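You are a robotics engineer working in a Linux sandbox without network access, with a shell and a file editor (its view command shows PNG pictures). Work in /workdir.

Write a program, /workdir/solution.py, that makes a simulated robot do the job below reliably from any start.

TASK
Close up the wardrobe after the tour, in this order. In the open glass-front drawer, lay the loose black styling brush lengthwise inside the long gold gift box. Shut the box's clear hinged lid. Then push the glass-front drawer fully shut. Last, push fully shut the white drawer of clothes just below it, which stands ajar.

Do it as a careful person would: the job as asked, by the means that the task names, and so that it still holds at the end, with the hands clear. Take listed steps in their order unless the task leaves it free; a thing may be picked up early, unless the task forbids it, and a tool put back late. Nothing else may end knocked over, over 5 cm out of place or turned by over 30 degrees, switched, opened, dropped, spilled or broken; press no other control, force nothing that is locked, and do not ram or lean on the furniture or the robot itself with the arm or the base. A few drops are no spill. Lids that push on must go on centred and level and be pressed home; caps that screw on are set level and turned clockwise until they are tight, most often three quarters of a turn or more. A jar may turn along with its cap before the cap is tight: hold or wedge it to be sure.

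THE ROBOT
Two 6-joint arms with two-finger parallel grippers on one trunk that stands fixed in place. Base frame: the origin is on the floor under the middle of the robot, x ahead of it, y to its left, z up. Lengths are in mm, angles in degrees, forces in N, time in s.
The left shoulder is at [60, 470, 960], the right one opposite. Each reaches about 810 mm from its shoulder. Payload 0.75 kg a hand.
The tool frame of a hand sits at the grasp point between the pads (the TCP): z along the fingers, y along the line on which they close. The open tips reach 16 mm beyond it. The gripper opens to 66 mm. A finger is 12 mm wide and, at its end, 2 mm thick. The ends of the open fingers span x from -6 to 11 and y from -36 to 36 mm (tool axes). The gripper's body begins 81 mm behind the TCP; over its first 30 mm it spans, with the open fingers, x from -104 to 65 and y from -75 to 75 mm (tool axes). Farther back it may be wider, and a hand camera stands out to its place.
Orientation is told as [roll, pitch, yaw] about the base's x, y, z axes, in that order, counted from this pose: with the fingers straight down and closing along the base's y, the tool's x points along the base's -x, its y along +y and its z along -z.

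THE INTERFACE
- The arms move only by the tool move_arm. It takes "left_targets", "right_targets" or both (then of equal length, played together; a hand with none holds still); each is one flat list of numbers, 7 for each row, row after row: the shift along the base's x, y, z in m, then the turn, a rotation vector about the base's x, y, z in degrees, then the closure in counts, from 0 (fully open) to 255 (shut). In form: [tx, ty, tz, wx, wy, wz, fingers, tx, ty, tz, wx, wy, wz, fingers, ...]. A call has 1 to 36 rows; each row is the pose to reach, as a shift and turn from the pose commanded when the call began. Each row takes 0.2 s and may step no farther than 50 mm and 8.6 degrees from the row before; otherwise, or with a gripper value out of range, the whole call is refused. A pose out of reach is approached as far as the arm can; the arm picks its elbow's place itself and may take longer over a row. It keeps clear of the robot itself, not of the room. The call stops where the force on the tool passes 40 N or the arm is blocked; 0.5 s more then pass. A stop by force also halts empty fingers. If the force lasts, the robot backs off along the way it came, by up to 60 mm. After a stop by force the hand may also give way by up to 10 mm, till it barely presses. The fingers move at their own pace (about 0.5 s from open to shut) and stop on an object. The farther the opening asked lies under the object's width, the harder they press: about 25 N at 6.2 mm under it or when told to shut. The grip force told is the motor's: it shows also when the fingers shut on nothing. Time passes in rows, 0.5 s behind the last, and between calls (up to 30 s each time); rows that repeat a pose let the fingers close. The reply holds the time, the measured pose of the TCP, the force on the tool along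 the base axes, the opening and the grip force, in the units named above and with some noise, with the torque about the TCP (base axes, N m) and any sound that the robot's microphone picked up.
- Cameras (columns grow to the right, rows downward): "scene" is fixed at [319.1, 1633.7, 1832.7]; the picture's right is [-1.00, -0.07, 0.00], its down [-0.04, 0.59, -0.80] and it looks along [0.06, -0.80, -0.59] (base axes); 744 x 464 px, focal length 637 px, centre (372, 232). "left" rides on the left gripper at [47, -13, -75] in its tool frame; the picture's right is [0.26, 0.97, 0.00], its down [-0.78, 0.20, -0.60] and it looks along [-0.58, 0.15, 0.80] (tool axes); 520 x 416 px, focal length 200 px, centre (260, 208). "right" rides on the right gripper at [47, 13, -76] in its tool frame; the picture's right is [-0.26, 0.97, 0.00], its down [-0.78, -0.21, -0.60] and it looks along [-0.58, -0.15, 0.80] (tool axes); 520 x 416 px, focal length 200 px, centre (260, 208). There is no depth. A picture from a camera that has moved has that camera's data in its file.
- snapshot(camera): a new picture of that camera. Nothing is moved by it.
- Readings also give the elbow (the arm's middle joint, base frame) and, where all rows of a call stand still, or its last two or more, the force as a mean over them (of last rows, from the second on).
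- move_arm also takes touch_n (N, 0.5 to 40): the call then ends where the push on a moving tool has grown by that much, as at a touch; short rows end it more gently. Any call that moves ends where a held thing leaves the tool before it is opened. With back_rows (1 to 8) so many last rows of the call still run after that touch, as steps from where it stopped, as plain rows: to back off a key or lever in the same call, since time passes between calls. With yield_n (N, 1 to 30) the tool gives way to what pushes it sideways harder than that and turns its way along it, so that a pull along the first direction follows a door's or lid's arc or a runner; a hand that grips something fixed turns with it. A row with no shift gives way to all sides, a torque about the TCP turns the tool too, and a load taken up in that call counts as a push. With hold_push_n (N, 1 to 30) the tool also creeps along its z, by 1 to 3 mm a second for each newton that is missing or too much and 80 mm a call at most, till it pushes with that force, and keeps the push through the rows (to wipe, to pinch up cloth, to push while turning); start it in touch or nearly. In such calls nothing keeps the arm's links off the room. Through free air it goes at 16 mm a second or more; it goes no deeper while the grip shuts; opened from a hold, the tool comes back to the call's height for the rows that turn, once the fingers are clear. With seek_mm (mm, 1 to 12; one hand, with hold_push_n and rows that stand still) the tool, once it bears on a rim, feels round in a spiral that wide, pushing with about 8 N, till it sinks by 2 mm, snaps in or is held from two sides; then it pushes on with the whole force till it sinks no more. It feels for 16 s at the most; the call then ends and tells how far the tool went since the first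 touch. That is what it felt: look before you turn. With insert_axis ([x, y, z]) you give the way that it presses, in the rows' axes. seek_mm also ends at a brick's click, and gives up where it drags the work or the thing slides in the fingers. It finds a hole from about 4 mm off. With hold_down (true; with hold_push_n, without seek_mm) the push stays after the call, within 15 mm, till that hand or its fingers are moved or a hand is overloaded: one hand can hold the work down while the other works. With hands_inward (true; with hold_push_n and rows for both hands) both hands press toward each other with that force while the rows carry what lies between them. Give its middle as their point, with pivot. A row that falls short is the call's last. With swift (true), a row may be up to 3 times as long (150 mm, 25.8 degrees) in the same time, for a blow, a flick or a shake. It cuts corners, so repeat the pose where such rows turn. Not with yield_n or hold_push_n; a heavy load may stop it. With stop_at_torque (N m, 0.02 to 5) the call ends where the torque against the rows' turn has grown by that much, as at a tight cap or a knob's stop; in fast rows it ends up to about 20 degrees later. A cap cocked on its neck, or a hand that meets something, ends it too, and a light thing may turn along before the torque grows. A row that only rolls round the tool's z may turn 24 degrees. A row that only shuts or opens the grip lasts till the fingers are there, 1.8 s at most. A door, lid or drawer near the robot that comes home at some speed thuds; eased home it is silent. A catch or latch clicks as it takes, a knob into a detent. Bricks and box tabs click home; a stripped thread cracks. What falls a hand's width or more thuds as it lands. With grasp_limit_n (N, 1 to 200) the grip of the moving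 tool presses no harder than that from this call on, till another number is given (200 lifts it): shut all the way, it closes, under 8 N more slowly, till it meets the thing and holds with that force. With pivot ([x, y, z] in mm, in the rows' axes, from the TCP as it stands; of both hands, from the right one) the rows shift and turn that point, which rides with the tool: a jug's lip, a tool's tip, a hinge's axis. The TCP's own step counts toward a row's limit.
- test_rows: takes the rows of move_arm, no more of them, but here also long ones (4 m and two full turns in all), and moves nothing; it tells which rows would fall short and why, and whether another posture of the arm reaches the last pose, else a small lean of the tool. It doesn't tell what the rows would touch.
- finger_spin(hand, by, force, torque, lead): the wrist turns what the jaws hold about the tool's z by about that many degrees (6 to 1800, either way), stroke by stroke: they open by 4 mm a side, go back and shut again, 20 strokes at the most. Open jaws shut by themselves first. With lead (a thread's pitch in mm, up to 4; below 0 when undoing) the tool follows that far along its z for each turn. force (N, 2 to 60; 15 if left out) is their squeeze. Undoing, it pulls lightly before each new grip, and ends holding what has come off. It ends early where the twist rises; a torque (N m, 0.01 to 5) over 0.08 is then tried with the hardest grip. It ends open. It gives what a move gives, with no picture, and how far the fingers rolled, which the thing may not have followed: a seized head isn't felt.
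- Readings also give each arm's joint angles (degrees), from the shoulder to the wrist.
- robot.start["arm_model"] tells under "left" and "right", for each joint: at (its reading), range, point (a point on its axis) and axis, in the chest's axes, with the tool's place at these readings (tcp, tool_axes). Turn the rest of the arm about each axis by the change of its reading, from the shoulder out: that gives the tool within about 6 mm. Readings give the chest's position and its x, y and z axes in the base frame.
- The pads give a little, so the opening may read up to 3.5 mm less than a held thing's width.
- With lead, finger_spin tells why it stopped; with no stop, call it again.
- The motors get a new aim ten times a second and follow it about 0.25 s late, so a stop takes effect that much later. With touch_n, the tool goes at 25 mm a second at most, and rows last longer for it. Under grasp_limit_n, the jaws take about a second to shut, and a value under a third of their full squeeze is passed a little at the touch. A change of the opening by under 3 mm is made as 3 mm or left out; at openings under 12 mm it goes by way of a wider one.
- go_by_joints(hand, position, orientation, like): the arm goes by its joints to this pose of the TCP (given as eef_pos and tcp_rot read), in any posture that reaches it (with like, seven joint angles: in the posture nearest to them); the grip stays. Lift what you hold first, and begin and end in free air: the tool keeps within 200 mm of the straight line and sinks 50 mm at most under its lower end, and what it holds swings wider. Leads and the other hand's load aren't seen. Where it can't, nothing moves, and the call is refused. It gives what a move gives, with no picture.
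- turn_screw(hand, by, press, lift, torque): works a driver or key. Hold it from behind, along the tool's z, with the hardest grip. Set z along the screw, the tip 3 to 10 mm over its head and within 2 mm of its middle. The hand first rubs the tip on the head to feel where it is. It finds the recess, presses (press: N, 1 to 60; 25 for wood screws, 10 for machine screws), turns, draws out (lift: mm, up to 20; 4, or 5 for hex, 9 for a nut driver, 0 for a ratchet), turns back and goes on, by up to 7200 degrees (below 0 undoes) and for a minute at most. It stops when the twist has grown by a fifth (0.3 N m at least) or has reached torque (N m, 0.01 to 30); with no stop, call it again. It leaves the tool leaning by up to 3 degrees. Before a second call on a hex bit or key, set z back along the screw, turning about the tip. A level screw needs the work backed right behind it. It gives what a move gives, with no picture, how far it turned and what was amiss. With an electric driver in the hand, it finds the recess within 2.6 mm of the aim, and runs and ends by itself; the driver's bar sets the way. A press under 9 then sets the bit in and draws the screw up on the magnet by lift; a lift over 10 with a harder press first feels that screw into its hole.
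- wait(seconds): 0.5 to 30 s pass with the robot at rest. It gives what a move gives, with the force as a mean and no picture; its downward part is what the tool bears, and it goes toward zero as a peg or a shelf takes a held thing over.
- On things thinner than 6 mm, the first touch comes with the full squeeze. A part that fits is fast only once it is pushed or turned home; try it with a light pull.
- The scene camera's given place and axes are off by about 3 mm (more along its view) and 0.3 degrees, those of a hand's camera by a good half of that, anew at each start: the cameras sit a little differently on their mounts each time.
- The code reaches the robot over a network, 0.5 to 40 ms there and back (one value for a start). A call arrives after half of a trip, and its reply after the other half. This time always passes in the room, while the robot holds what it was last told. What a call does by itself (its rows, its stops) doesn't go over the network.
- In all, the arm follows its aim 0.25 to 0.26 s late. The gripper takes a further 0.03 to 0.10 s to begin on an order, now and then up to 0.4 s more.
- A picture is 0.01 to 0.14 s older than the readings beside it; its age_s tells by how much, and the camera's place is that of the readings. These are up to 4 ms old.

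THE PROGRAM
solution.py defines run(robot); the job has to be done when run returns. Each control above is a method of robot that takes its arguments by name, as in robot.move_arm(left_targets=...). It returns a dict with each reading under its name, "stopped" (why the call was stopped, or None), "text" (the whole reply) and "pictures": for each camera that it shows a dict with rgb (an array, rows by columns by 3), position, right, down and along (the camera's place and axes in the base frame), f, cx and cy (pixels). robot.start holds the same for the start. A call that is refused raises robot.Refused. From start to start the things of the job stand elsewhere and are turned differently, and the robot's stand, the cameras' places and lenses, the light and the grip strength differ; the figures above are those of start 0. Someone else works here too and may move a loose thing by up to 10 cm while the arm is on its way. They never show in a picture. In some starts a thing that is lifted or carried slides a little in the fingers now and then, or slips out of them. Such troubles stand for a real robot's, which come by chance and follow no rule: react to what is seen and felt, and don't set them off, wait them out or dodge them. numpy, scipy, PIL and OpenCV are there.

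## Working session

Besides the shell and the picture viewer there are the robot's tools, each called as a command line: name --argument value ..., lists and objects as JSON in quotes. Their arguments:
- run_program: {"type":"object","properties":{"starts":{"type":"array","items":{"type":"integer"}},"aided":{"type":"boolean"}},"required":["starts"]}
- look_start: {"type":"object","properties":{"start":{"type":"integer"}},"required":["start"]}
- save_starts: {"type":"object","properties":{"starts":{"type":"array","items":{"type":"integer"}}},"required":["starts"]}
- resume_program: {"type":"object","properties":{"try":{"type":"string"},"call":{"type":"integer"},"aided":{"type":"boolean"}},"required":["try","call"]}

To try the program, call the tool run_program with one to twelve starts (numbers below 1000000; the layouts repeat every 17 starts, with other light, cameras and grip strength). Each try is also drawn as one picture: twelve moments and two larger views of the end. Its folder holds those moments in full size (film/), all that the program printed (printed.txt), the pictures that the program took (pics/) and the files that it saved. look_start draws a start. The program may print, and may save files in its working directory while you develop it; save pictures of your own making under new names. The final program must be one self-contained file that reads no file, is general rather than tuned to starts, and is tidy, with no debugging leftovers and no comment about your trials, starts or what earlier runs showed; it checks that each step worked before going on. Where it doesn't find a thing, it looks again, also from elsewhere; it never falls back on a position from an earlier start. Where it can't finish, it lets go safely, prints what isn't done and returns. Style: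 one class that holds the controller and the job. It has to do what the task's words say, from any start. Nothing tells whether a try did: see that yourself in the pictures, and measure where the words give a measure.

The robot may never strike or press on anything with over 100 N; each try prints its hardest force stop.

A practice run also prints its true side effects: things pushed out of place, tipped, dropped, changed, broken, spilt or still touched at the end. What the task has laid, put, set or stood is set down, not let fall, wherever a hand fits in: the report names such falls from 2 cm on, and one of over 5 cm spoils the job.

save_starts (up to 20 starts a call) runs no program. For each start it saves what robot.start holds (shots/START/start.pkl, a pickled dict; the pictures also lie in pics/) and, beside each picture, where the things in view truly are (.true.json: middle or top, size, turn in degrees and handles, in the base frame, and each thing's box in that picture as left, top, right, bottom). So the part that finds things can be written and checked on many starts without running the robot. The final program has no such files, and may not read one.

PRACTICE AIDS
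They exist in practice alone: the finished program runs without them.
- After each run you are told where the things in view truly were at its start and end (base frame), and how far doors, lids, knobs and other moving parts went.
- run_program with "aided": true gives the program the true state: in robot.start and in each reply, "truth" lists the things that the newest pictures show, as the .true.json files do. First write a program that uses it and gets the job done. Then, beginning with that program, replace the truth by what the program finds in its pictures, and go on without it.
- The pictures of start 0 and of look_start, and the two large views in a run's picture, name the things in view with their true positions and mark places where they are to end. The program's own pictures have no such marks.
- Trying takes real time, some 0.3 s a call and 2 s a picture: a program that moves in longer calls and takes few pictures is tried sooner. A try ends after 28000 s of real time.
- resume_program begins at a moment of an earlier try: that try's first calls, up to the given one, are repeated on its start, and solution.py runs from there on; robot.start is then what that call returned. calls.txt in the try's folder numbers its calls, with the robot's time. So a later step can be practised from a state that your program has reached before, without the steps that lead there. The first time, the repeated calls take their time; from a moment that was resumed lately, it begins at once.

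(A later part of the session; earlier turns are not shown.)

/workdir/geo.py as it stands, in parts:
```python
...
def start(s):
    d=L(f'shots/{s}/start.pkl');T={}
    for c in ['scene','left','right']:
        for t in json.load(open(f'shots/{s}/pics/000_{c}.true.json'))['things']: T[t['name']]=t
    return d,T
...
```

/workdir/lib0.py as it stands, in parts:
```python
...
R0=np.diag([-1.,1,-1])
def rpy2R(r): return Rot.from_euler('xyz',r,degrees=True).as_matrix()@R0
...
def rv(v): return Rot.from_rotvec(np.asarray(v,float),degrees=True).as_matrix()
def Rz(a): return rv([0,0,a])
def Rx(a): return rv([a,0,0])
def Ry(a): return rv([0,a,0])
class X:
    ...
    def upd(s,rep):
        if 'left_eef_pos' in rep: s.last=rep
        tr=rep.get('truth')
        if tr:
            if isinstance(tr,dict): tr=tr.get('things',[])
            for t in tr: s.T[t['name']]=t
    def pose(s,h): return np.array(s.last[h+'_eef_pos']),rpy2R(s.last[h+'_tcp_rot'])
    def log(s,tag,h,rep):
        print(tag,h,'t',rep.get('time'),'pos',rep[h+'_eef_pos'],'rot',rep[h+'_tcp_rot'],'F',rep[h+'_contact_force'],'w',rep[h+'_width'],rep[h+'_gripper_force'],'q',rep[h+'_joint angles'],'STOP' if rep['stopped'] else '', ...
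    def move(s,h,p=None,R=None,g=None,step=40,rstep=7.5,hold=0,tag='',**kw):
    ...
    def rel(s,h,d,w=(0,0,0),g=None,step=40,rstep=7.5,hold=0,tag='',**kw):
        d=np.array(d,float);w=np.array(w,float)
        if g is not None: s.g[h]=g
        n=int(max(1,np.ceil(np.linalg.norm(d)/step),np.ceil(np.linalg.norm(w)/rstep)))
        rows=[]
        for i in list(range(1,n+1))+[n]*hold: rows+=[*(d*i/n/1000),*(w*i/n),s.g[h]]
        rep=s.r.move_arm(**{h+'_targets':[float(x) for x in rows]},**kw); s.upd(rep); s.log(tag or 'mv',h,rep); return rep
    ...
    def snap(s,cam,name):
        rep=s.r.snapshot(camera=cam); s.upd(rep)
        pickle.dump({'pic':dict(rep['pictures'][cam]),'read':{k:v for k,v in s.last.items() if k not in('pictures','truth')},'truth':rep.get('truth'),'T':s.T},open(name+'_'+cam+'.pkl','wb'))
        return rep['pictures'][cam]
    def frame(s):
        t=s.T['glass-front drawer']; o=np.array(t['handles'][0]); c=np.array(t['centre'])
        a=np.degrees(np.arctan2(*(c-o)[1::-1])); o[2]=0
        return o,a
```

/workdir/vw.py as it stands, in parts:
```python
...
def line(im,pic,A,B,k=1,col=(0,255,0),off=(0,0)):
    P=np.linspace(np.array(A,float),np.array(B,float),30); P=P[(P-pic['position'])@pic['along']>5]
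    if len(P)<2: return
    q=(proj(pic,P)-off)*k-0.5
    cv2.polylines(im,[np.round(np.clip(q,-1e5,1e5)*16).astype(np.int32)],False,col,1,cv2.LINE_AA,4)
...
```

View /workdir/view/z.png

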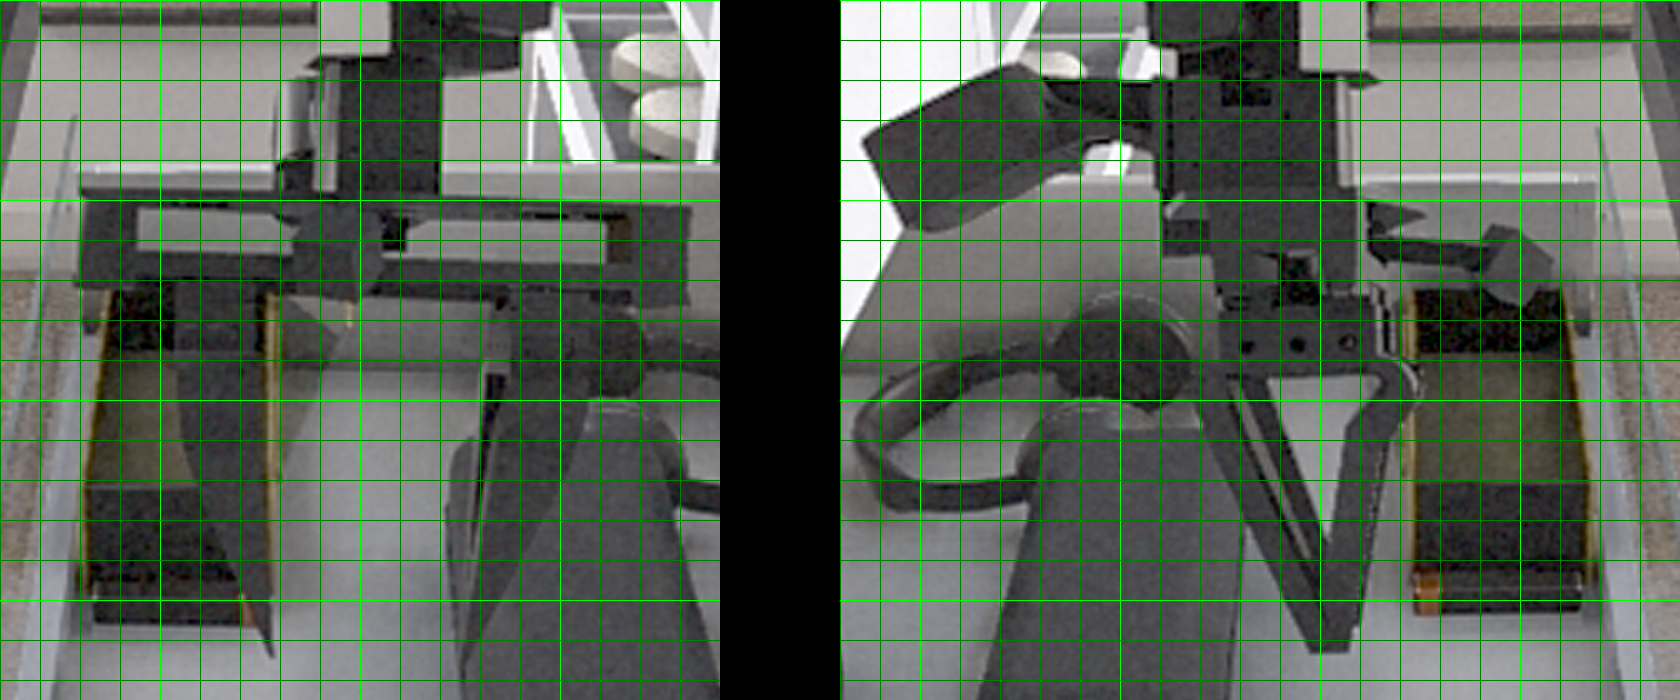

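```bash
cd /workdir; cat > exp5.py <<'E'
def run(robot):
    x=X(robot); x.log=lambda *a:None
    rng=np.random.default_rng(0); LOG={'left':[],'right':[]}
    for h,sg in (('left',1),('right',-1)):
        p,R=x.pose(h); R=R0.copy()
        def go(p1,R1):
            nonlocal p,R
            rep=x.rel(h,p1-p,Rot.from_matrix(R1@R.T).as_rotvec(degrees=True),step=30,rstep=6)
            p,R=np.array(p1,float),R1
            LOG[h].append((p,R,{k:v for k,v in rep.items() if k.startswith(h)},rep['stopped']))
        if h=='left': x.rel('right',[0,-200,0])
        else: pass
        for c,Rc in (([350,sg*250,960],Rz(-90*sg)@R0),([350,sg*-40,940],Rx(-20*sg)@Rz(-90*sg)@R0)):
            go(np.array(c,float),Rc)
            for i in range(22):
                s=[40,12,4][i%3]
                go(p+0.0+(np.array(c)-p)*0.3*(s>20)+rng.normal(0,s/2,3),rv(rng.normal(0,s/15,3))@(Rc if s>20 else R))
        go(np.array([330,sg*350,1050.]),R0)
    pickle.dump((LOG,robot.start['arm_model']),open('log.pkl','wb'))
E
cat lib0.py exp5.py > solution.py
```

```text
(no output)
```

run_program --starts '[12,7,3]'

```text
start 12: the program ran to its end; ended at 91 s after 95 calls; force stops 0; side effects: none; picture: runs/006_start12/film.png
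truly, at the start (base frame, mm): styling brush middle [356.0, 277.0, 705.0], turned 105.0 degrees; gift box middle [325.0, -131.0, 717.0], turned -88.0 degrees; gift box lid middle [389.0, -129.0, 794.0], turned to 110.0 degrees (shut 0.0, open 130.0); glass-front drawer middle [531.0, 212.0, 709.0], slid to 360.0 (shut 0.0, open 420.0); battery case middle [494.0, 75.0, 728.0], turned -87.0 degrees; mascara tube middle [322.0, -3.0, 694.0], turned -87.0 degrees; rolled socks middle [682.0, 268.0, 905.0], turned -87.0 degrees; rolled belt middle [699.0, 88.0, 899.0], turned -88.0 degrees; microphone case middle [525.0, 421.0, 781.0], turned -84.0 degrees; headphones middle [588.0, -131.0, 722.0], turned -88.0 degrees; rolled socks middle [677.0, 378.0, 905.0], turned -94.0 degrees
truly, at the end (base frame, mm): styling brush middle [356.0, 277.0, 705.0], turned 105.0 degrees; gift box middle [325.0, -131.0, 717.0], turned -88.0 degrees; gift box lid middle [389.0, -129.0, 794.0], turned to 110.0 degrees (shut 0.0, open 130.0); glass-front drawer middle [531.0, 212.0, 709.0], slid to 360.0 (shut 0.0, open 420.0); sweater drawer middle [763.0, 221.0, 523.0], slid to 90.0 (shut 0.0, open 420.0); microphone case middle [525.0, 421.0, 781.0], turned -84.0 degrees; memory card case middle [397.0, 486.0, 708.0], turned -88.0 degrees; rolled socks middle [677.0, 378.0, 905.0], turned -94.0 degrees; rolled socks middle [682.0, 268.0, 905.0], turned -87.0 degrees; rolled socks middle [673.0, 488.0, 905.0], turned -101.0 degrees; ring light case middle [595.0, 429.0, 723.0], turned -88.0 degrees; power bank middle [395.0, 623.0, 728.0], turned -88.0 degrees; filter wallet middle [299.0, 575.0, 689.0], turned -88.0 degrees
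truly, parts that move: gift box lid turns from 0 (shut) to 130 (open) degrees: 110 at the start, 110 to 110 on the way, 110 at the end; glass-front drawer slides from 0 (shut) to 420 (open) mm: 360 at the start, 360 to 360 on the way, 360 at the end; sweater drawer slides from 0 (shut) to 420 (open) mm: 90 at the start, 90 to 90 on the way, 90 at the end

start 7: the program ran to its end; ended at 91 s after 95 calls; force stops 0; side effects: none; picture: runs/006_start7/film.png
truly, at the start (base frame, mm): styling brush middle [298.0, 311.0, 705.0], turned 121.0 degrees; gift box middle [336.0, -88.0, 717.0], turned -84.0 degrees; gift box lid middle [399.0, -82.0, 794.0], turned to 110.0 degrees (shut 0.0, open 130.0); glass-front drawer middle [516.0, 268.0, 709.0], slid to 360.0 (shut 0.0, open 420.0); mascara tube middle [324.0, 39.0, 694.0], turned -83.0 degrees; battery case middle [490.0, 129.0, 728.0], turned -83.0 degrees; microphone case middle [496.0, 477.0, 781.0], turned -80.0 degrees; headphones middle [598.0, -70.0, 722.0], turned -84.0 degrees
truly, at the end (base frame, mm): styling brush middle [298.0, 311.0, 705.0], turned 121.0 degrees; gift box middle [336.0, -88.0, 717.0], turned -84.0 degrees; gift box lid middle [399.0, -82.0, 794.0], turned to 110.0 degrees (shut 0.0, open 130.0); glass-front drawer middle [516.0, 268.0, 709.0], slid to 360.0 (shut 0.0, open 420.0); sweater drawer middle [747.0, 294.0, 523.0], slid to 90.0 (shut 0.0, open 420.0); microphone case middle [496.0, 477.0, 781.0], turned -80.0 degrees; memory card case middle [363.0, 532.0, 708.0], turned -84.0 degrees; battery case middle [490.0, 129.0, 728.0], turned -83.0 degrees; ring light case middle [564.0, 490.0, 723.0], turned -84.0 degrees; filter wallet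 middle [260.0, 614.0, 689.0], turned -84.0 degrees; power bank middle [352.0, 669.0, 728.0], turned -84.0 degrees
truly, parts that move: gift box lid turns from 0 (shut) to 130 (open) degrees: 110 at the start, 110 to 110 on the way, 110 at the end; glass-front drawer slides from 0 (shut) to 420 (open) mm: 360 at the start, 360 to 360 on the way, 360 at the end; sweater drawer slides from 0 (shut) to 420 (open) mm: 90 at the start, 90 to 90 on the way, 90 at the end

start 3: the program ran to its end; ended at 89 s after 95 calls; force stops 0; side effects: none; picture: runs/006_start3/film.png
truly, at the start (base frame, mm): styling brush middle [359.0, 315.0, 705.0], turned 109.0 degrees; gift box middle [322.0, -130.0, 717.0], turned -88.0 degrees; gift box lid middle [385.0, -128.0, 794.0], turned to 110.0 degrees (shut 0.0, open 130.0); glass-front drawer middle [528.0, 212.0, 709.0], slid to 360.0 (shut 0.0, open 420.0); mascara tube middle [319.0, -2.0, 694.0], turned -87.0 degrees; battery case middle [491.0, 76.0, 728.0], turned -87.0 degrees; rolled socks middle [679.0, 269.0, 905.0], turned -87.0 degrees; rolled belt middle [696.0, 89.0, 899.0], turned -88.0 degrees; microphone case middle [522.0, 422.0, 781.0], turned -84.0 degrees; rolled socks middle [674.0, 378.0, 905.0], turned -94.0 degrees
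truly, at the end (base frame, mm): styling brush middle [359.0, 315.0, 705.0], turned 109.0 degrees; gift box middle [322.0, -130.0, 717.0], turned -88.0 degrees; gift box lid middle [385.0, -128.0, 794.0], turned to 110.0 degrees (shut 0.0, open 130.0); glass-front drawer middle [528.0, 212.0, 709.0], slid to 360.0 (shut 0.0, open 420.0); sweater drawer middle [759.0, 222.0, 523.0], slid to 90.0 (shut 0.0, open 420.0); microphone case middle [522.0, 422.0, 781.0], turned -84.0 degrees; memory card case middle [394.0, 487.0, 708.0], turned -88.0 degrees; rolled socks middle [674.0, 378.0, 905.0], turned -94.0 degrees; rolled socks middle [679.0, 269.0, 905.0], turned -87.0 degrees; rolled socks middle [670.0, 488.0, 905.0], turned -101.0 degrees; ring light case middle [592.0, 430.0, 723.0], turned -88.0 degrees; power bank middle [392.0, 624.0, 728.0], turned -88.0 degrees; filter wallet middle [296.0, 576.0, 689.0], turned -88.0 degrees; rolled socks middle [665.0, 598.0, 905.0], turned -108.0 degrees; battery case middle [491.0, 76.0, 728.0], turned -87.0 degrees
truly, parts that move: gift box lid turns from 0 (shut) to 130 (open) degrees: 110 at the start, 110 to 110 on the way, 110 at the end; glass-front drawer slides from 0 (shut) to 420 (open) mm: 360 at the start, 360 to 360 on the way, 360 at the end; sweater drawer slides from 0 (shut) to 420 (open) mm: 90 at the start, 90 to 90 on the way, 90 at the end
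```

```bash
cd /workdir; cat > kin.py <<'E'
import numpy as np
from lib0 import *
J6=[0,1,3,4,5,6]
class Arm:
    def __init__(s,m,chest=(0,0,960.)):
        s.q0=np.array(m['at'])[J6];s.pt=np.array(m['point'])[J6]+chest;a=np.array(m['axis'])[J6];s.ax=a/np.linalg.norm(a,axis=1)[:,None]
        s.tcp=np.array(m['tcp'])+chest;s.R=Rot.from_matrix(np.array(m['tool_axes']).T).as_matrix();s.rng=np.array(m['range'])[J6]
    def fk(s,q):
        R=np.eye(3);t=np.zeros(3);A=[];P=[]
        for i in range(6):
            A.append(R@s.ax[i]);P.append(R@s.pt[i]+t)
            Ri=rv(s.ax[i]*(q[i]-s.q0[i]));t=t+R@(s.pt[i]-Ri@s.pt[i]);R=R@Ri
        p=R@s.tcp+t;A=np.array(A);P=np.array(P)
        return p,R@s.R,np.r_[np.cross(A,p-P).T*np.pi/180,A.T]
    def ik(s,p,R,q):
        q=np.array(q,float)
        for i in range(30):
            p1,R1,J=s.fk(q);e=np.r_[p-p1,Rot.from_matrix(R@R1.T).as_rotvec(degrees=True)]
            if np.abs(e).max()<1e-3:break
            d=np.linalg.solve(J.T@J+1e-4*np.eye(6),J.T@e);q+=d*min(1,20/np.abs(d).max())
        return q
E
cat > an1.py <<'E'
from kin import *
import matplotlib; matplotlib.use('Agg'); import matplotlib.pyplot as plt
fig,ax=plt.subplots(3,6,figsize=(18,8))
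for r,s in enumerate([12,7,3]):
    LOG,M=pickle.load(open(f'runs/006_start{s}/log.pkl','rb'))
    for h in ['left','right']:
        A=Arm(M[h]);Q=[];C=[];E=[];Tq=[]
        for p,R,rd,st in LOG[h]:
            q=np.array(rd[h+'_joint angles'])[J6]
            pf,Rf,J=A.fk(q);E.append(np.r_[pf-rd[h+'_eef_pos'],Rot.from_matrix(Rf@rpy2R(rd[h+'_tcp_rot']).T).as_rotvec(degrees=True)])
            q=A.ik(np.array(rd[h+'_eef_pos']),rpy2R(rd[h+'_tcp_rot']),q)
            Q.append(q);C.append(A.ik(p,R,q))
        Q=np.array(Q);C=np.array(C)
        print(s,h,'fk err',np.round(np.abs(E).max(0),2),'mean e',np.round((C-Q).mean(0),2))
        for j in range(6): ax[r,j].plot(np.clip(np.diff(Q[:,j]),-4,4),(C-Q)[1:,j],'.');ax[r,j].grid(True)
plt.tight_layout();plt.savefig('view/z.png',dpi=80)
E
python3 an1.py
```

```text
Traceback (most recent call last):
  File "/workdir/an1.py", line 2, in <module>
    import matplotlib; matplotlib.use('Agg'); import matplotlib.pyplot as plt
    ^^^^^^^^^^^^^^^^^
ModuleNotFoundError: No module named 'matplotlib'
```

View /workdir/view/z.png

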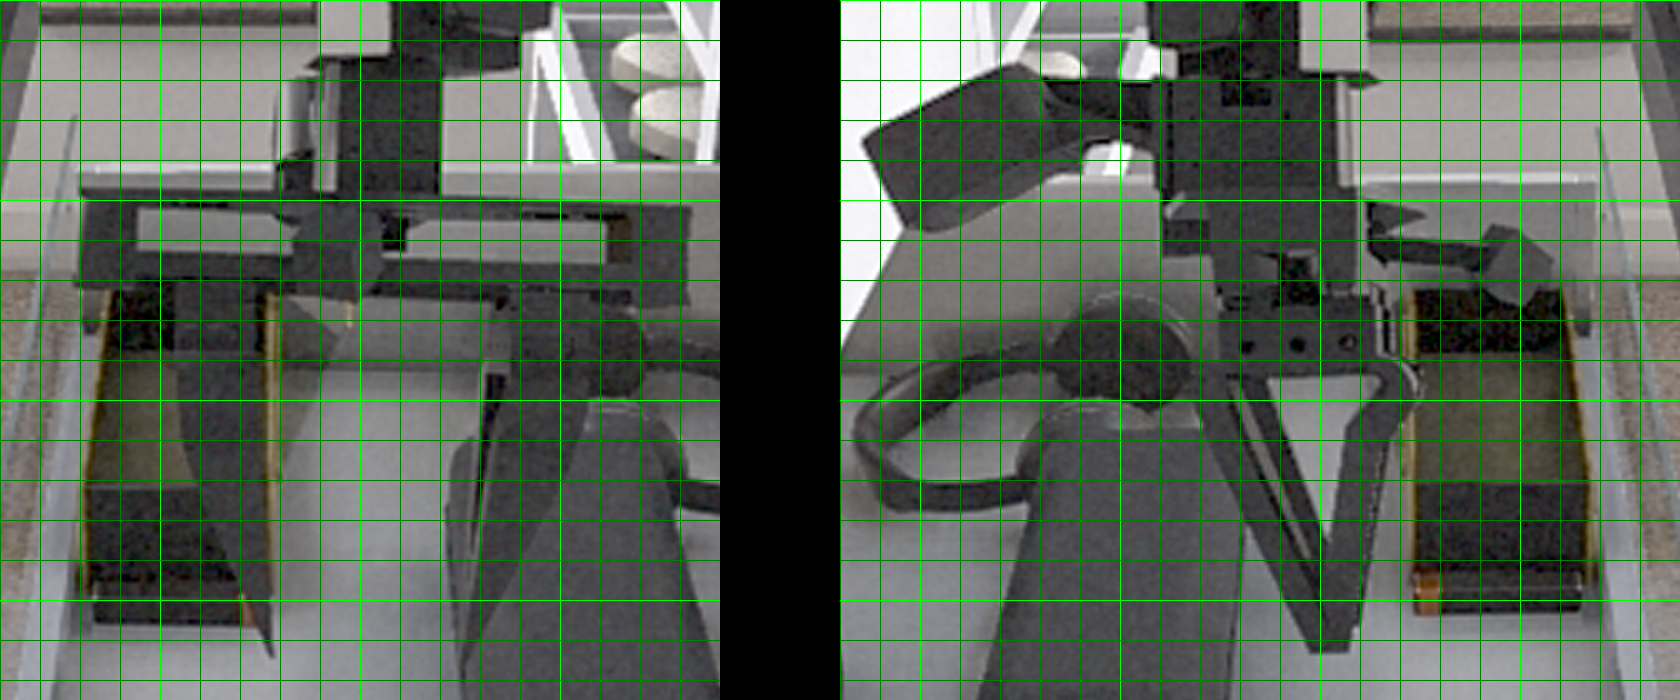

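```bash
cd /workdir; cat > an1.py <<'E'
from kin import *
import cv2
im=np.full((3*200,6*220,3),255,np.uint8)
for r,s in enumerate([12,7,3]):
    LOG,M=pickle.load(open(f'runs/006_start{s}/log.pkl','rb'))
    for h in ['left','right']:
        A=Arm(M[h]);Q=[];C=[];E=[];Tq=[]
        for p,R,rd,st in LOG[h]:
            q=np.array(rd[h+'_joint angles'])[J6]
            pf,Rf,J=A.fk(q);E.append(np.r_[pf-rd[h+'_eef_pos'],Rot.from_matrix(Rf@rpy2R(rd[h+'_tcp_rot']).T).as_rotvec(degrees=True)])
            q=A.ik(np.array(rd[h+'_eef_pos']),rpy2R(rd[h+'_tcp_rot']),q)
            Q.append(q);C.append(A.ik(p,R,q))
        Q=np.array(Q);C=np.array(C)
        dq=np.diff(Q,axis=0);e=(C-Q)[1:]
        print(s,h,'fk err',np.round(np.abs(E).max(0),2),'\n   half',[round((np.median(e[dq[:,j]>.4,j])-np.median(e[dq[:,j]<-.4,j]))/2,2).item() for j in range(6)],'mid',[round((np.median(e[dq[:,j]>.4,j])+np.median(e[dq[:,j]<-.4,j]))/2,2).item() for j in range(6)])
        for j in range(6):
            o=np.array([110+220*j,100+200*r]);cv2.line(im,o-[100,0],o+[100,0],(0,0,0));cv2.line(im,o-[0,80],o+[0,80],(0,0,0))
            for k,(a,b) in enumerate(zip(np.clip(dq[:,j],-4,4),e[:,j])): cv2.circle(im,(int(o[0]+a*25),int(o[1]-b*40)),2,[(0,0,255),(0,160,255),(255,0,0),(255,160,0)][(h=='right')*2+(k>22)],-1)
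cv2.imwrite('view/z.png',im)
E
python3 an1.py
```

```text
12 left fk err [0.57 0.47 0.62 0.1  0.12 0.12] 
   half [0.16, 0.98, 0.56, 0.26, 0.28, 0.15] mid [0.19, -0.79, 0.51, -0.32, -1.22, 0.21]
12 right fk err [0.7  0.46 0.57 0.1  0.15 0.11] 
   half [0.19, 0.98, 0.54, 0.22, 0.25, 0.22] mid [0.13, -0.3, -0.07, -0.37, -1.01, 0.28]
7 left fk err [0.66 0.47 0.83 0.12 0.12 0.13] 
   half [0.17, 0.89, 0.54, 0.22, 0.33, 0.19] mid [0.09, -0.58, -0.07, -0.24, -0.67, 0.28]
7 right fk err [0.61 0.52 0.89 0.11 0.12 0.1 ] 
   half [0.2, 1.0, 0.46, 0.26, 0.31, 0.16] mid [0.18, -0.39, 0.33, -0.57, -1.52, 0.36]
3 left fk err [0.84 0.5  0.67 0.13 0.13 0.16] 
   half [0.21, 1.0, 0.59, 0.29, 0.33, 0.2] mid [0.35, -0.58, 0.21, -0.7, -1.1, 0.7]
3 right fk err [0.62 0.54 0.78 0.13 0.13 0.1 ] 
   half [0.13, 1.06, 0.77, 0.22, 0.26, 0.2] mid [0.15, 0.06, -1.66, -0.35, 0.02, 0.42]
```

View /workdir/view/z.png

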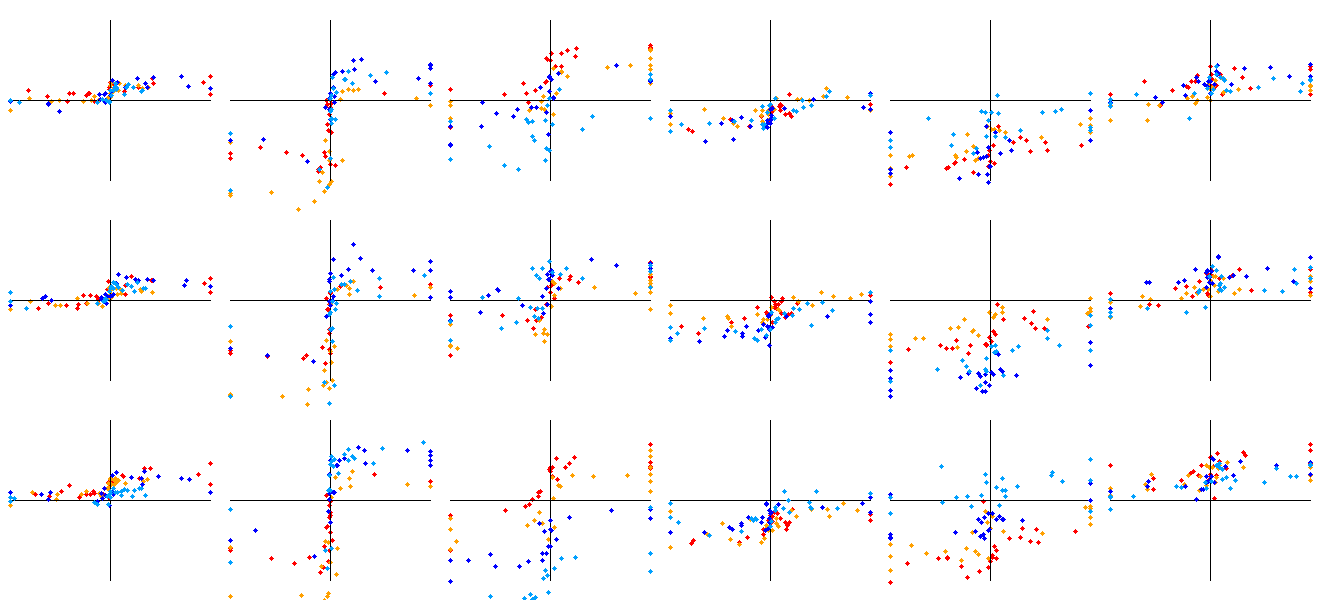

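```bash
cd /workdir; cat > lib1.py <<'E'
DEAD=np.array([.17,.95,.52,.23,.27,.17])
class Y(X):
    def __init__(s,robot):
        super().__init__(robot)
        s.A={h:Arm(robot.start['arm_model'][h],np.array(robot.start['chest position'])) for h in('left','right')}
        s.sl={h:np.zeros(6) for h in s.A}
    def log(s,tag,h,rep):
        if rep['stopped'] or tag.startswith('!'):
            print(tag,h[0],'t',rep.get('time'),rep[h+'_eef_pos'],rep[h+'_tcp_rot'],'F',rep[h+'_contact_force'],'w',rep[h+'_width'],(rep['stopped'] or '')[:70], [l for l in rep['text'].split('\n') if l.split(':')[0] not in s.keys] or '')
    def q(s,h):
        p,R=s.pose(h);return s.A[h].ik(p,R,np.array(s.last[h+'_joint angles'])[J6])
    def move(s,h,p=None,R=None,g=None,step=35,rstep=6.5,hold=0,tag='',**kw):
        s.keys={l.split(':')[0] for l in s.r.start['text'].split('\n')}|{"right joints allow a turn about the tool's z of","left joints allow a turn about the tool's z of"}
        A=s.A[h];p0,Ra=s.pose(h);q0=s.q(h)
        if g is not None: s.g[h]=g
        d=np.zeros(3) if p is None else np.array(p)-p0
        w=np.zeros(3) if R is None else Rot.from_matrix(R@Ra.T).as_rotvec(degrees=True)
        n=int(max(1,np.ceil(np.linalg.norm(d)/step),np.ceil(np.linalg.norm(w)/rstep)))
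        sl=s.sl[h].copy();qc0=q0+sl;pc,Rc,_=A.fk(qc0);q=q0;P=[(pc,Rc)]
        for i in range(1,n+1):
            q1=A.ik(p0+d*i/n,rv(w*i/n)@Ra,q);sl=np.clip(sl+(q1-q)*12,-DEAD,DEAD);q=q1
            p1,R1,_=A.fk(q+sl);pp,Rp=P[-1];ww=Rot.from_matrix(R1@Rp.T).as_rotvec(degrees=True)
            m=int(max(1,np.ceil(np.linalg.norm(p1-pp)/48),np.ceil(np.linalg.norm(ww)/8.3)))
            P+=[(pp+(p1-pp)*k/m,rv(ww*k/m)@Rp) for k in range(1,m+1)]
        rows=[]
        for p1,R1 in P[1:]+[P[-1]]*hold: rows+=[*((p1-pc)/1000),*Rot.from_matrix(R1@Rc.T).as_rotvec(degrees=True),s.g[h]]
        rep=s.r.move_arm(**{h+'_targets':[float(x) for x in rows]},**kw); s.upd(rep); s.log(tag or 'mv',h,rep)
        qn=s.q(h)
        if rep['stopped']: s.sl[h]=np.zeros(6)
        else: s.sl[h]=np.where(np.abs(qn-q0)>0.4,sl,np.clip(q+sl-qn,-DEAD,DEAD))
        return rep
    def rel(s,h,d,w=(0,0,0),g=None,**kw):
        p,R=s.pose(h);return s.move(h,p+d,rv(w)@R,g,**kw)
    def goto(s,h,p,R,g=None,tol=1.5,**kw):
        E=[]
        for i in range(4):
            rep=s.move(h,p,R,g,**kw);e=s.pose(h)[0]-p;E.append(np.round(e,1).tolist())
            if np.linalg.norm(e)<tol or rep['stopped']:break
        if tol<2: print('goto',E)
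        return rep
    def say(s,*names):
        for n in names:
            t=s.T[n];print('  T',n,t['centre'],t.get('yaw',''),t.get('tilt',''),t.get('now',''))
def G(w): return (66-w)/66*255
E
cat > exp6.py <<'E'
def run(robot):
    x=Y(robot);o,a=x.frame()
    D=lambda u,v,z: o+Rz(a)@np.array([u,v,z],float)
    c=np.array(x.T['gift box']['centre']);B=lambda u,v,z: np.r_[c[:2],0]+Rz(a)@np.array([u,v,z],float)
    x.move('left',[330,400,1050],R0)
    R=Rz(a)@Ry(-4)@R0;h='right'
    x.goto(h,B(20,0,900),R,tol=5);x.snap(h,'a')
    x.goto(h,B(20,0,790),R);x.snap(h,'b')
    x.goto(h,B(20,0,748),R,step=15)
    x.move(h,B(37+32,0,748),R,step=8,tag='!push');x.snap(h,'c');x.snap('scene','c');x.say('gift box','gift box lid')
    x.move(h,B(50,0,760),R);x.move(h,B(50,0,920),R);x.move(h,[300,-400,1000],R0)
    x.snap('scene','d');x.say('gift box','gift box lid')
    h='left';t=x.T['styling brush'];b=np.array(t['centre']);yaw=t['yaw'];e=Rz(yaw)@[1,0,0]
    far=e[1]>0;ab=yaw-90 if far else yaw+90
    phi,side={277:(29,-90),210:(23,90),362:(5,90)}[round(b[1])]
    rel=Rx(-phi)@Rz(side)@R0;R=Rz(ab)@rel
    g=b-18*e
    x.goto(h,[g[0],g[1],900],R,g=0,tol=5);x.snap(h,'e')
    x.goto(h,[g[0],g[1],755],R);x.snap(h,'f')
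    x.goto(h,[g[0],g[1],719],R,step=15)
    x.move(h,g=255,hold=3,tag='!grip');x.snap(h,'g')
    x.rel(h,[0,0,85],step=20,tag='!lift');x.snap(h,'h');x.snap('scene','h');x.say('styling brush')
    c=np.array(x.T['gift box']['centre']);a2=x.T['gift box']['yaw']+90;B=lambda u,v,z: np.r_[c[:2],0]+Rz(a2)@np.array([u,v,z],float)
    l=-18 if far else 18;R=Rz(a2)@rel
    x.move(h,B(0,l+260,870),R,step=25)
    x.goto(h,B(0,l,870),R,step=25);x.snap(h,'i');x.snap('scene','i');x.say('styling brush','gift box')
    x.goto(h,B(0,l,795),R,step=20);x.snap(h,'j');x.snap('scene','j');x.say('styling brush','gift box','gift box lid')
    x.goto(h,B(0,l,760),R,step=12,tag='!down')
    x.move(h,B(0,l,715),R,step=10,touch_n=5,tag='!touch');x.snap(h,'k');x.snap('scene','k');x.say('styling brush','gift box','gift box lid')
    x.rel(h,[0,0,7],tag='!back');x.move(h,g=G(x.last['left_width']+5),hold=2,tag='!open');x.snap(h,'l');x.say('styling brush','gift box','gift box lid')
    x.rel(h,[0,0,130],step=20,g=x.g[h]);x.move(h,g=0);x.snap(h,'m');x.say('styling brush','gift box','gift box lid')
    x.move(h,[330,400,1000],R0)
    h='right';c=np.array(x.T['gift box']['centre']);R=Rz(a2)@R0
    x.goto(h,B(120,0,900),R,g=G(30),tol=5);x.snap(h,'n')
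    x.goto(h,B(120,0,825),R,tol=3)
    for u,z in [(75,825),(40,825),(15,815)]:
        x.move(h,B(u,0,z),R,step=10,tag='!lid');x.snap('scene','o%d'%u);x.say('gift box','gift box lid')
    x.move(h,B(15,0,900),R);x.snap(h,'p');x.say('gift box','gift box lid')
E
(cat lib0.py; tail -n +3 kin.py; cat lib1.py exp6.py) > solution.py
```

```text
(no output)
```

run_program --starts '[12,5]' --aided true

```text
start 12: the program ran to its end; ended at 64 s after 71 calls; force stops 2, the hardest at 40 N; side effects: none; picture: runs/007_start12/film.png
truly, at the start (base frame, mm): styling brush middle [356.0, 277.0, 705.0], turned 105.0 degrees; gift box middle [325.0, -131.0, 717.0], turned -88.0 degrees; gift box lid middle [389.0, -129.0, 794.0], turned to 110.0 degrees (shut 0.0, open 130.0); glass-front drawer middle [531.0, 212.0, 709.0], slid to 360.0 (shut 0.0, open 420.0); battery case middle [494.0, 75.0, 728.0], turned -87.0 degrees; mascara tube middle [322.0, -3.0, 694.0], turned -87.0 degrees; rolled socks middle [682.0, 268.0, 905.0], turned -87.0 degrees; rolled belt middle [699.0, 88.0, 899.0], turned -88.0 degrees; microphone case middle [525.0, 421.0, 781.0], turned -84.0 degrees; headphones middle [588.0, -131.0, 722.0], turned -88.0 degrees; rolled socks middle [677.0, 378.0, 905.0], turned -94.0 degrees
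truly, at the end (base frame, mm): styling brush middle [315.0, -136.0, 725.0], turned 101.0 degrees; gift box middle [326.0, -128.0, 717.0], turned -91.0 degrees; gift box lid middle [355.0, -130.0, 793.0], turned to 67.8 degrees (shut 0.0, open 130.0); glass-front drawer middle [531.0, 212.0, 709.0], slid to 360.0 (shut 0.0, open 420.0); mascara tube middle [322.0, -3.0, 694.0], turned -87.0 degrees; headphones middle [588.0, -131.0, 722.0], turned -88.0 degrees; battery case middle [494.0, 75.0, 728.0], turned -87.0 degrees; microphone case middle [525.0, 421.0, 781.0], turned -84.0 degrees; rolled socks middle [677.0, 378.0, 905.0], turned -94.0 degrees; rolled socks middle [673.0, 488.0, 905.0], turned -101.0 degrees; rolled socks middle [682.0, 268.0, 905.0], turned -87.0 degrees; ring light case middle [595.0, 429.0, 723.0], turned -88.0 degrees; rolled belt middle [699.0, 88.0, 899.0], turned -88.0 degrees; camera middle [658.0, 117.0, 730.0], turned -78.0 degrees
truly, parts that move: gift box lid turns from 0 (shut) to 130 (open) degrees: 110 at the start, 67.8 to 130 on the way, 67.8 at the end; glass-front drawer slides from 0 (shut) to 420 (open) mm: 360 at the start, 360 to 360 on the way, 360 at the end
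 
  T gift box [346.0, -128.0, 717.0] -90.0 0 
  T gift box lid [424.0, -130.0, 786.0]   130.0
!down l t 40.9 [348.0, -151.2, 780.3] [0.3, -30.7, -90.0] F [-7.4, 13.2, 12.8] w 54.1  ['stops so far: 1, the hardest at 40 N']
!down l t 42.3 [348.5, -151.0, 780.6] [0.2, -31.0, -89.5] F [-8.3, 14.3, 2.0] w 54.1 stopped in row 2 (left hand): the force on the tool passed its limit a ['stops so far: 2, the hardest at 40 N', 'stopped in row 2 (left hand): the force on the tool passed its limit at 40 N (the readings are from after the stop); the commanded pose is now the measured one']
goto [[2.0, -5.2, 20.3], [2.5, -5.0, 20.6]]
!touch l t 43.2 [348.9, -151.6, 781.1] [0.3, -31.1, -89.5] F [6.1, -11.0, -1.1] w 54.1 stopped in row 1 (left hand): the force on the tool changed by as much ['stops so far: 2, the hardest at 40 N', "stopped in row 1 (left hand): the force on the tool changed by as much as was asked; the commanded pose now lies on the row's line, as far along as the tool got"]
  T styling brush [338.0, -144.0, 762.0] 101.0 5 
  T gift box [346.0, -128.0, 717.0] -90.0 0 
  T gift box lid [424.0, -130.0, 786.0]   130.0
!back l t 44.1 [347.2, -148.5, 782.1] [-0.3, -30.0, -89.3] F [-8.5, 14.0, -4.9] w 54.1  ['stops so far: 2, the hardest at 40 N']
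!open l t 45.2 [348.5, -148.6, 782.5] [-0.1, -30.1, -89.2] F [8.8, -14.4, -4.3] w 59.3  ['left_mean force: [4.2, -7.45, -4.14]', 'right_mean force: [-0.57, 0.6, 0.16]', 'stops so far: 2, the hardest at 40 N']
  T styling brush [335.0, -138.0, 725.0] 101.0 0 
  T gift box [347.0, -129.0, 717.0] -90.0 0 
  T gift box lid [424.0, -131.0, 786.0]   130.0
  T styling brush [335.0, -138.0, 725.0] 101.0 0 
  T gift box [347.0, -129.0, 717.0] -90.0 0 
  T gift box lid [424.0, -131.0, 786.0]   130.0
!lid r t 60.0 [421.3, -129.4, 822.1] [-0.1, 0.0, 0.0] F [13.3, 11.7, -5.1] w 29.9  ['stops so far: 2, the hardest at 40 N']
  T gift box [326.0, -128.0, 717.0] -91.0 0 
  T gift box lid [390.0, -130.0, 794.0]   111.2
!lid r t 61.4 [386.3, -129.3, 827.2] [-0.1, 0.1, -0.1] F [14.2, 14.0, -4.2] w 29.9  ['stops so far: 2, the hardest at 40 N']
  T gift box [326.0, -128.0, 717.0] -91.0 0 
  T gift box lid [372.0, -130.0, 797.0]   89.2
!lid r t 62.6 [362.6, -128.9, 816.8] [-0.1, 0.0, -0.1] F [11.8, 13.4, -5.4] w 29.9  ['stops so far: 2, the hardest at 40 N']
  T gift box [326.0, -128.0, 717.0] -91.0 0 
  T gift box lid [355.0, -130.0, 793.0]   68.2
  T gift box [326.0, -128.0, 717.0] -91.0 0 
  T gift box lid [355.0, -130.0, 793.0]   67.8

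start 5: the program ran to its end; ended at 66 s after 74 calls; force stops 2, the hardest at 40 N; side effects: none; picture: runs/007_start5/film.png
truly, at the start (base frame, mm): styling brush middle [375.0, 210.0, 705.0], turned -89.0 degrees; gift box middle [329.0, -141.0, 717.0], turned -87.0 degrees; gift box lid middle [392.0, -139.0, 794.0], turned to 110.0 degrees (shut 0.0, open 130.0); glass-front drawer middle [533.0, 203.0, 709.0], slid to 360.0 (shut 0.0, open 420.0); mascara tube middle [325.0, -13.0, 694.0], turned -86.0 degrees; battery case middle [497.0, 66.0, 728.0], turned -86.0 degrees; microphone case middle [526.0, 413.0, 781.0], turned -83.0 degrees; headphones middle [591.0, -140.0, 722.0], turned -87.0 degrees
truly, at the end (base frame, mm): styling brush middle [344.0, -139.0, 725.0], turned -86.0 degrees; gift box middle [345.0, -145.0, 717.0], turned -86.0 degrees; gift box lid middle [382.0, -144.0, 796.0], turned to 78.7 degrees (shut 0.0, open 130.0); glass-front drawer middle [533.0, 203.0, 709.0], slid to 360.1 (shut 0.0, open 420.0); headphones middle [591.0, -140.0, 722.0], turned -87.0 degrees; mascara tube middle [325.0, -13.0, 694.0], turned -86.0 degrees; battery case middle [497.0, 66.0, 728.0], turned -86.0 degrees; microphone case middle [526.0, 413.0, 781.0], turned -83.0 degrees; memory card case middle [398.0, 477.0, 708.0], turned -87.0 degrees; power bank middle [396.0, 614.0, 728.0], turned -87.0 degrees; filter wallet middle [300.0, 565.0, 689.0], turned -87.0 degrees; ring light case middle [596.0, 421.0, 723.0], turned -87.0 degrees; camera middle [660.0, 108.0, 730.0], turned -77.0 degrees
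truly, parts that move: gift box lid turns from 0 (shut) to 130 (open) degrees: 110 at the start, 78.7 to 130 on the way, 78.7 at the end; glass-front drawer slides from 0 (shut) to 420 (open) mm: 360 at the start, 360 to 360.1 on the way, 360.1 at the end
2: joint 2 at its end (1 is at the shoulder); short by 9.0 mm and 1.0 degrees)', 'stops so far: 2, the hardest at 40 N']
!down l t 43.5 [371.1, -123.5, 763.7] [-0.2, 23.5, 94.8] F [5.2, -9.8, 1.6] w 48.3  ['left hand out of reach, approached as far as the arm can: row 1 (row 1: joint 2 at its end (1 is at the shoulder); short by 9.0 mm and 1.0 degrees)', 'stops so far: 2, the hardest at 40 N']
goto [[-2.1, 2.6, 18.9], [-2.4, 3.1, 14.8], [-2.3, 3.0, 9.5], [-3.3, 4.6, 3.7]]
!touch l t 45.0 [370.6, -121.8, 753.7] [-0.3, 23.5, 94.9] F [11.5, -18.0, -2.4] w 48.2 stopped in row 3 (left hand): the force on the tool changed by as much ['left hand out of reach, approached as far as the arm can: row 2 (row 2: joint 2 at its end (1 is at the shoulder); short by 10.0 mm and 0.0 degrees)', 'stops so far: 2, the hardest at 40 N', "stopped in row 3 (left hand): the force on the tool changed by as much as was asked; the commanded pose now lies on the row's line, as far along as the tool got"]
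  T styling brush [372.0, -130.0, 737.0] -85.0 10 
  T gift box [375.0, -143.0, 717.0] -85.0 0 
  T gift box lid [453.0, -137.0, 786.0]   130.0
!back l t 45.9 [368.8, -118.9, 752.7] [0.1, 22.6, 94.9] F [10.2, -18.5, -8.7] w 48.2  ['stops so far: 2, the hardest at 40 N']
!open l t 47.4 [368.2, -118.0, 752.5] [0.3, 22.3, 94.9] F [6.1, -9.7, -9.6] w 53.1  ['left_mean force: [7.2, -12.57, -8.71]', 'right_mean force: [-1.51, -0.27, -1.57]', 'stops so far: 2, the hardest at 40 N']
  T styling brush [374.0, -135.0, 725.0] -85.0 0 
  T gift box [375.0, -141.0, 717.0] -85.0 0 
  T gift box lid [452.0, -135.0, 786.0]   130.0
  T styling brush [374.0, -135.0, 725.0] -85.0 0 
  T gift box [375.0, -141.0, 717.0] -85.0 0 
  T gift box lid [452.0, -135.0, 786.0]   130.0
!lid r t 62.2 [453.2, -136.3, 827.7] [-0.3, -0.4, 4.9] F [17.7, 14.0, -1.5] w 30.1  ['stops so far: 2, the hardest at 40 N']
  T gift box [345.0, -145.0, 717.0] -86.0 0 
  T gift box lid [417.0, -141.0, 790.0]   121.7
!lid r t 63.6 [411.2, -135.0, 818.5] [-0.2, 0.6, 5.2] F [15.2, 13.5, -4.7] w 30.1  ['stops so far: 2, the hardest at 40 N']
  T gift box [345.0, -145.0, 717.0] -86.0 0 
  T gift box lid [393.0, -143.0, 797.0]   91.5
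!lid r t 64.8 [391.0, -139.8, 816.8] [-0.2, 0.1, 5.1] F [14.5, 13.5, -5.1] w 30.1  ['stops so far: 2, the hardest at 40 N']
  T gift box [345.0, -145.0, 717.0] -86.0 0 
  T gift box lid [382.0, -144.0, 796.0]   78.8
  T gift box [345.0, -145.0, 717.0] -86.0 0 
  T gift box lid [382.0, -144.0, 796.0]   78.7
```

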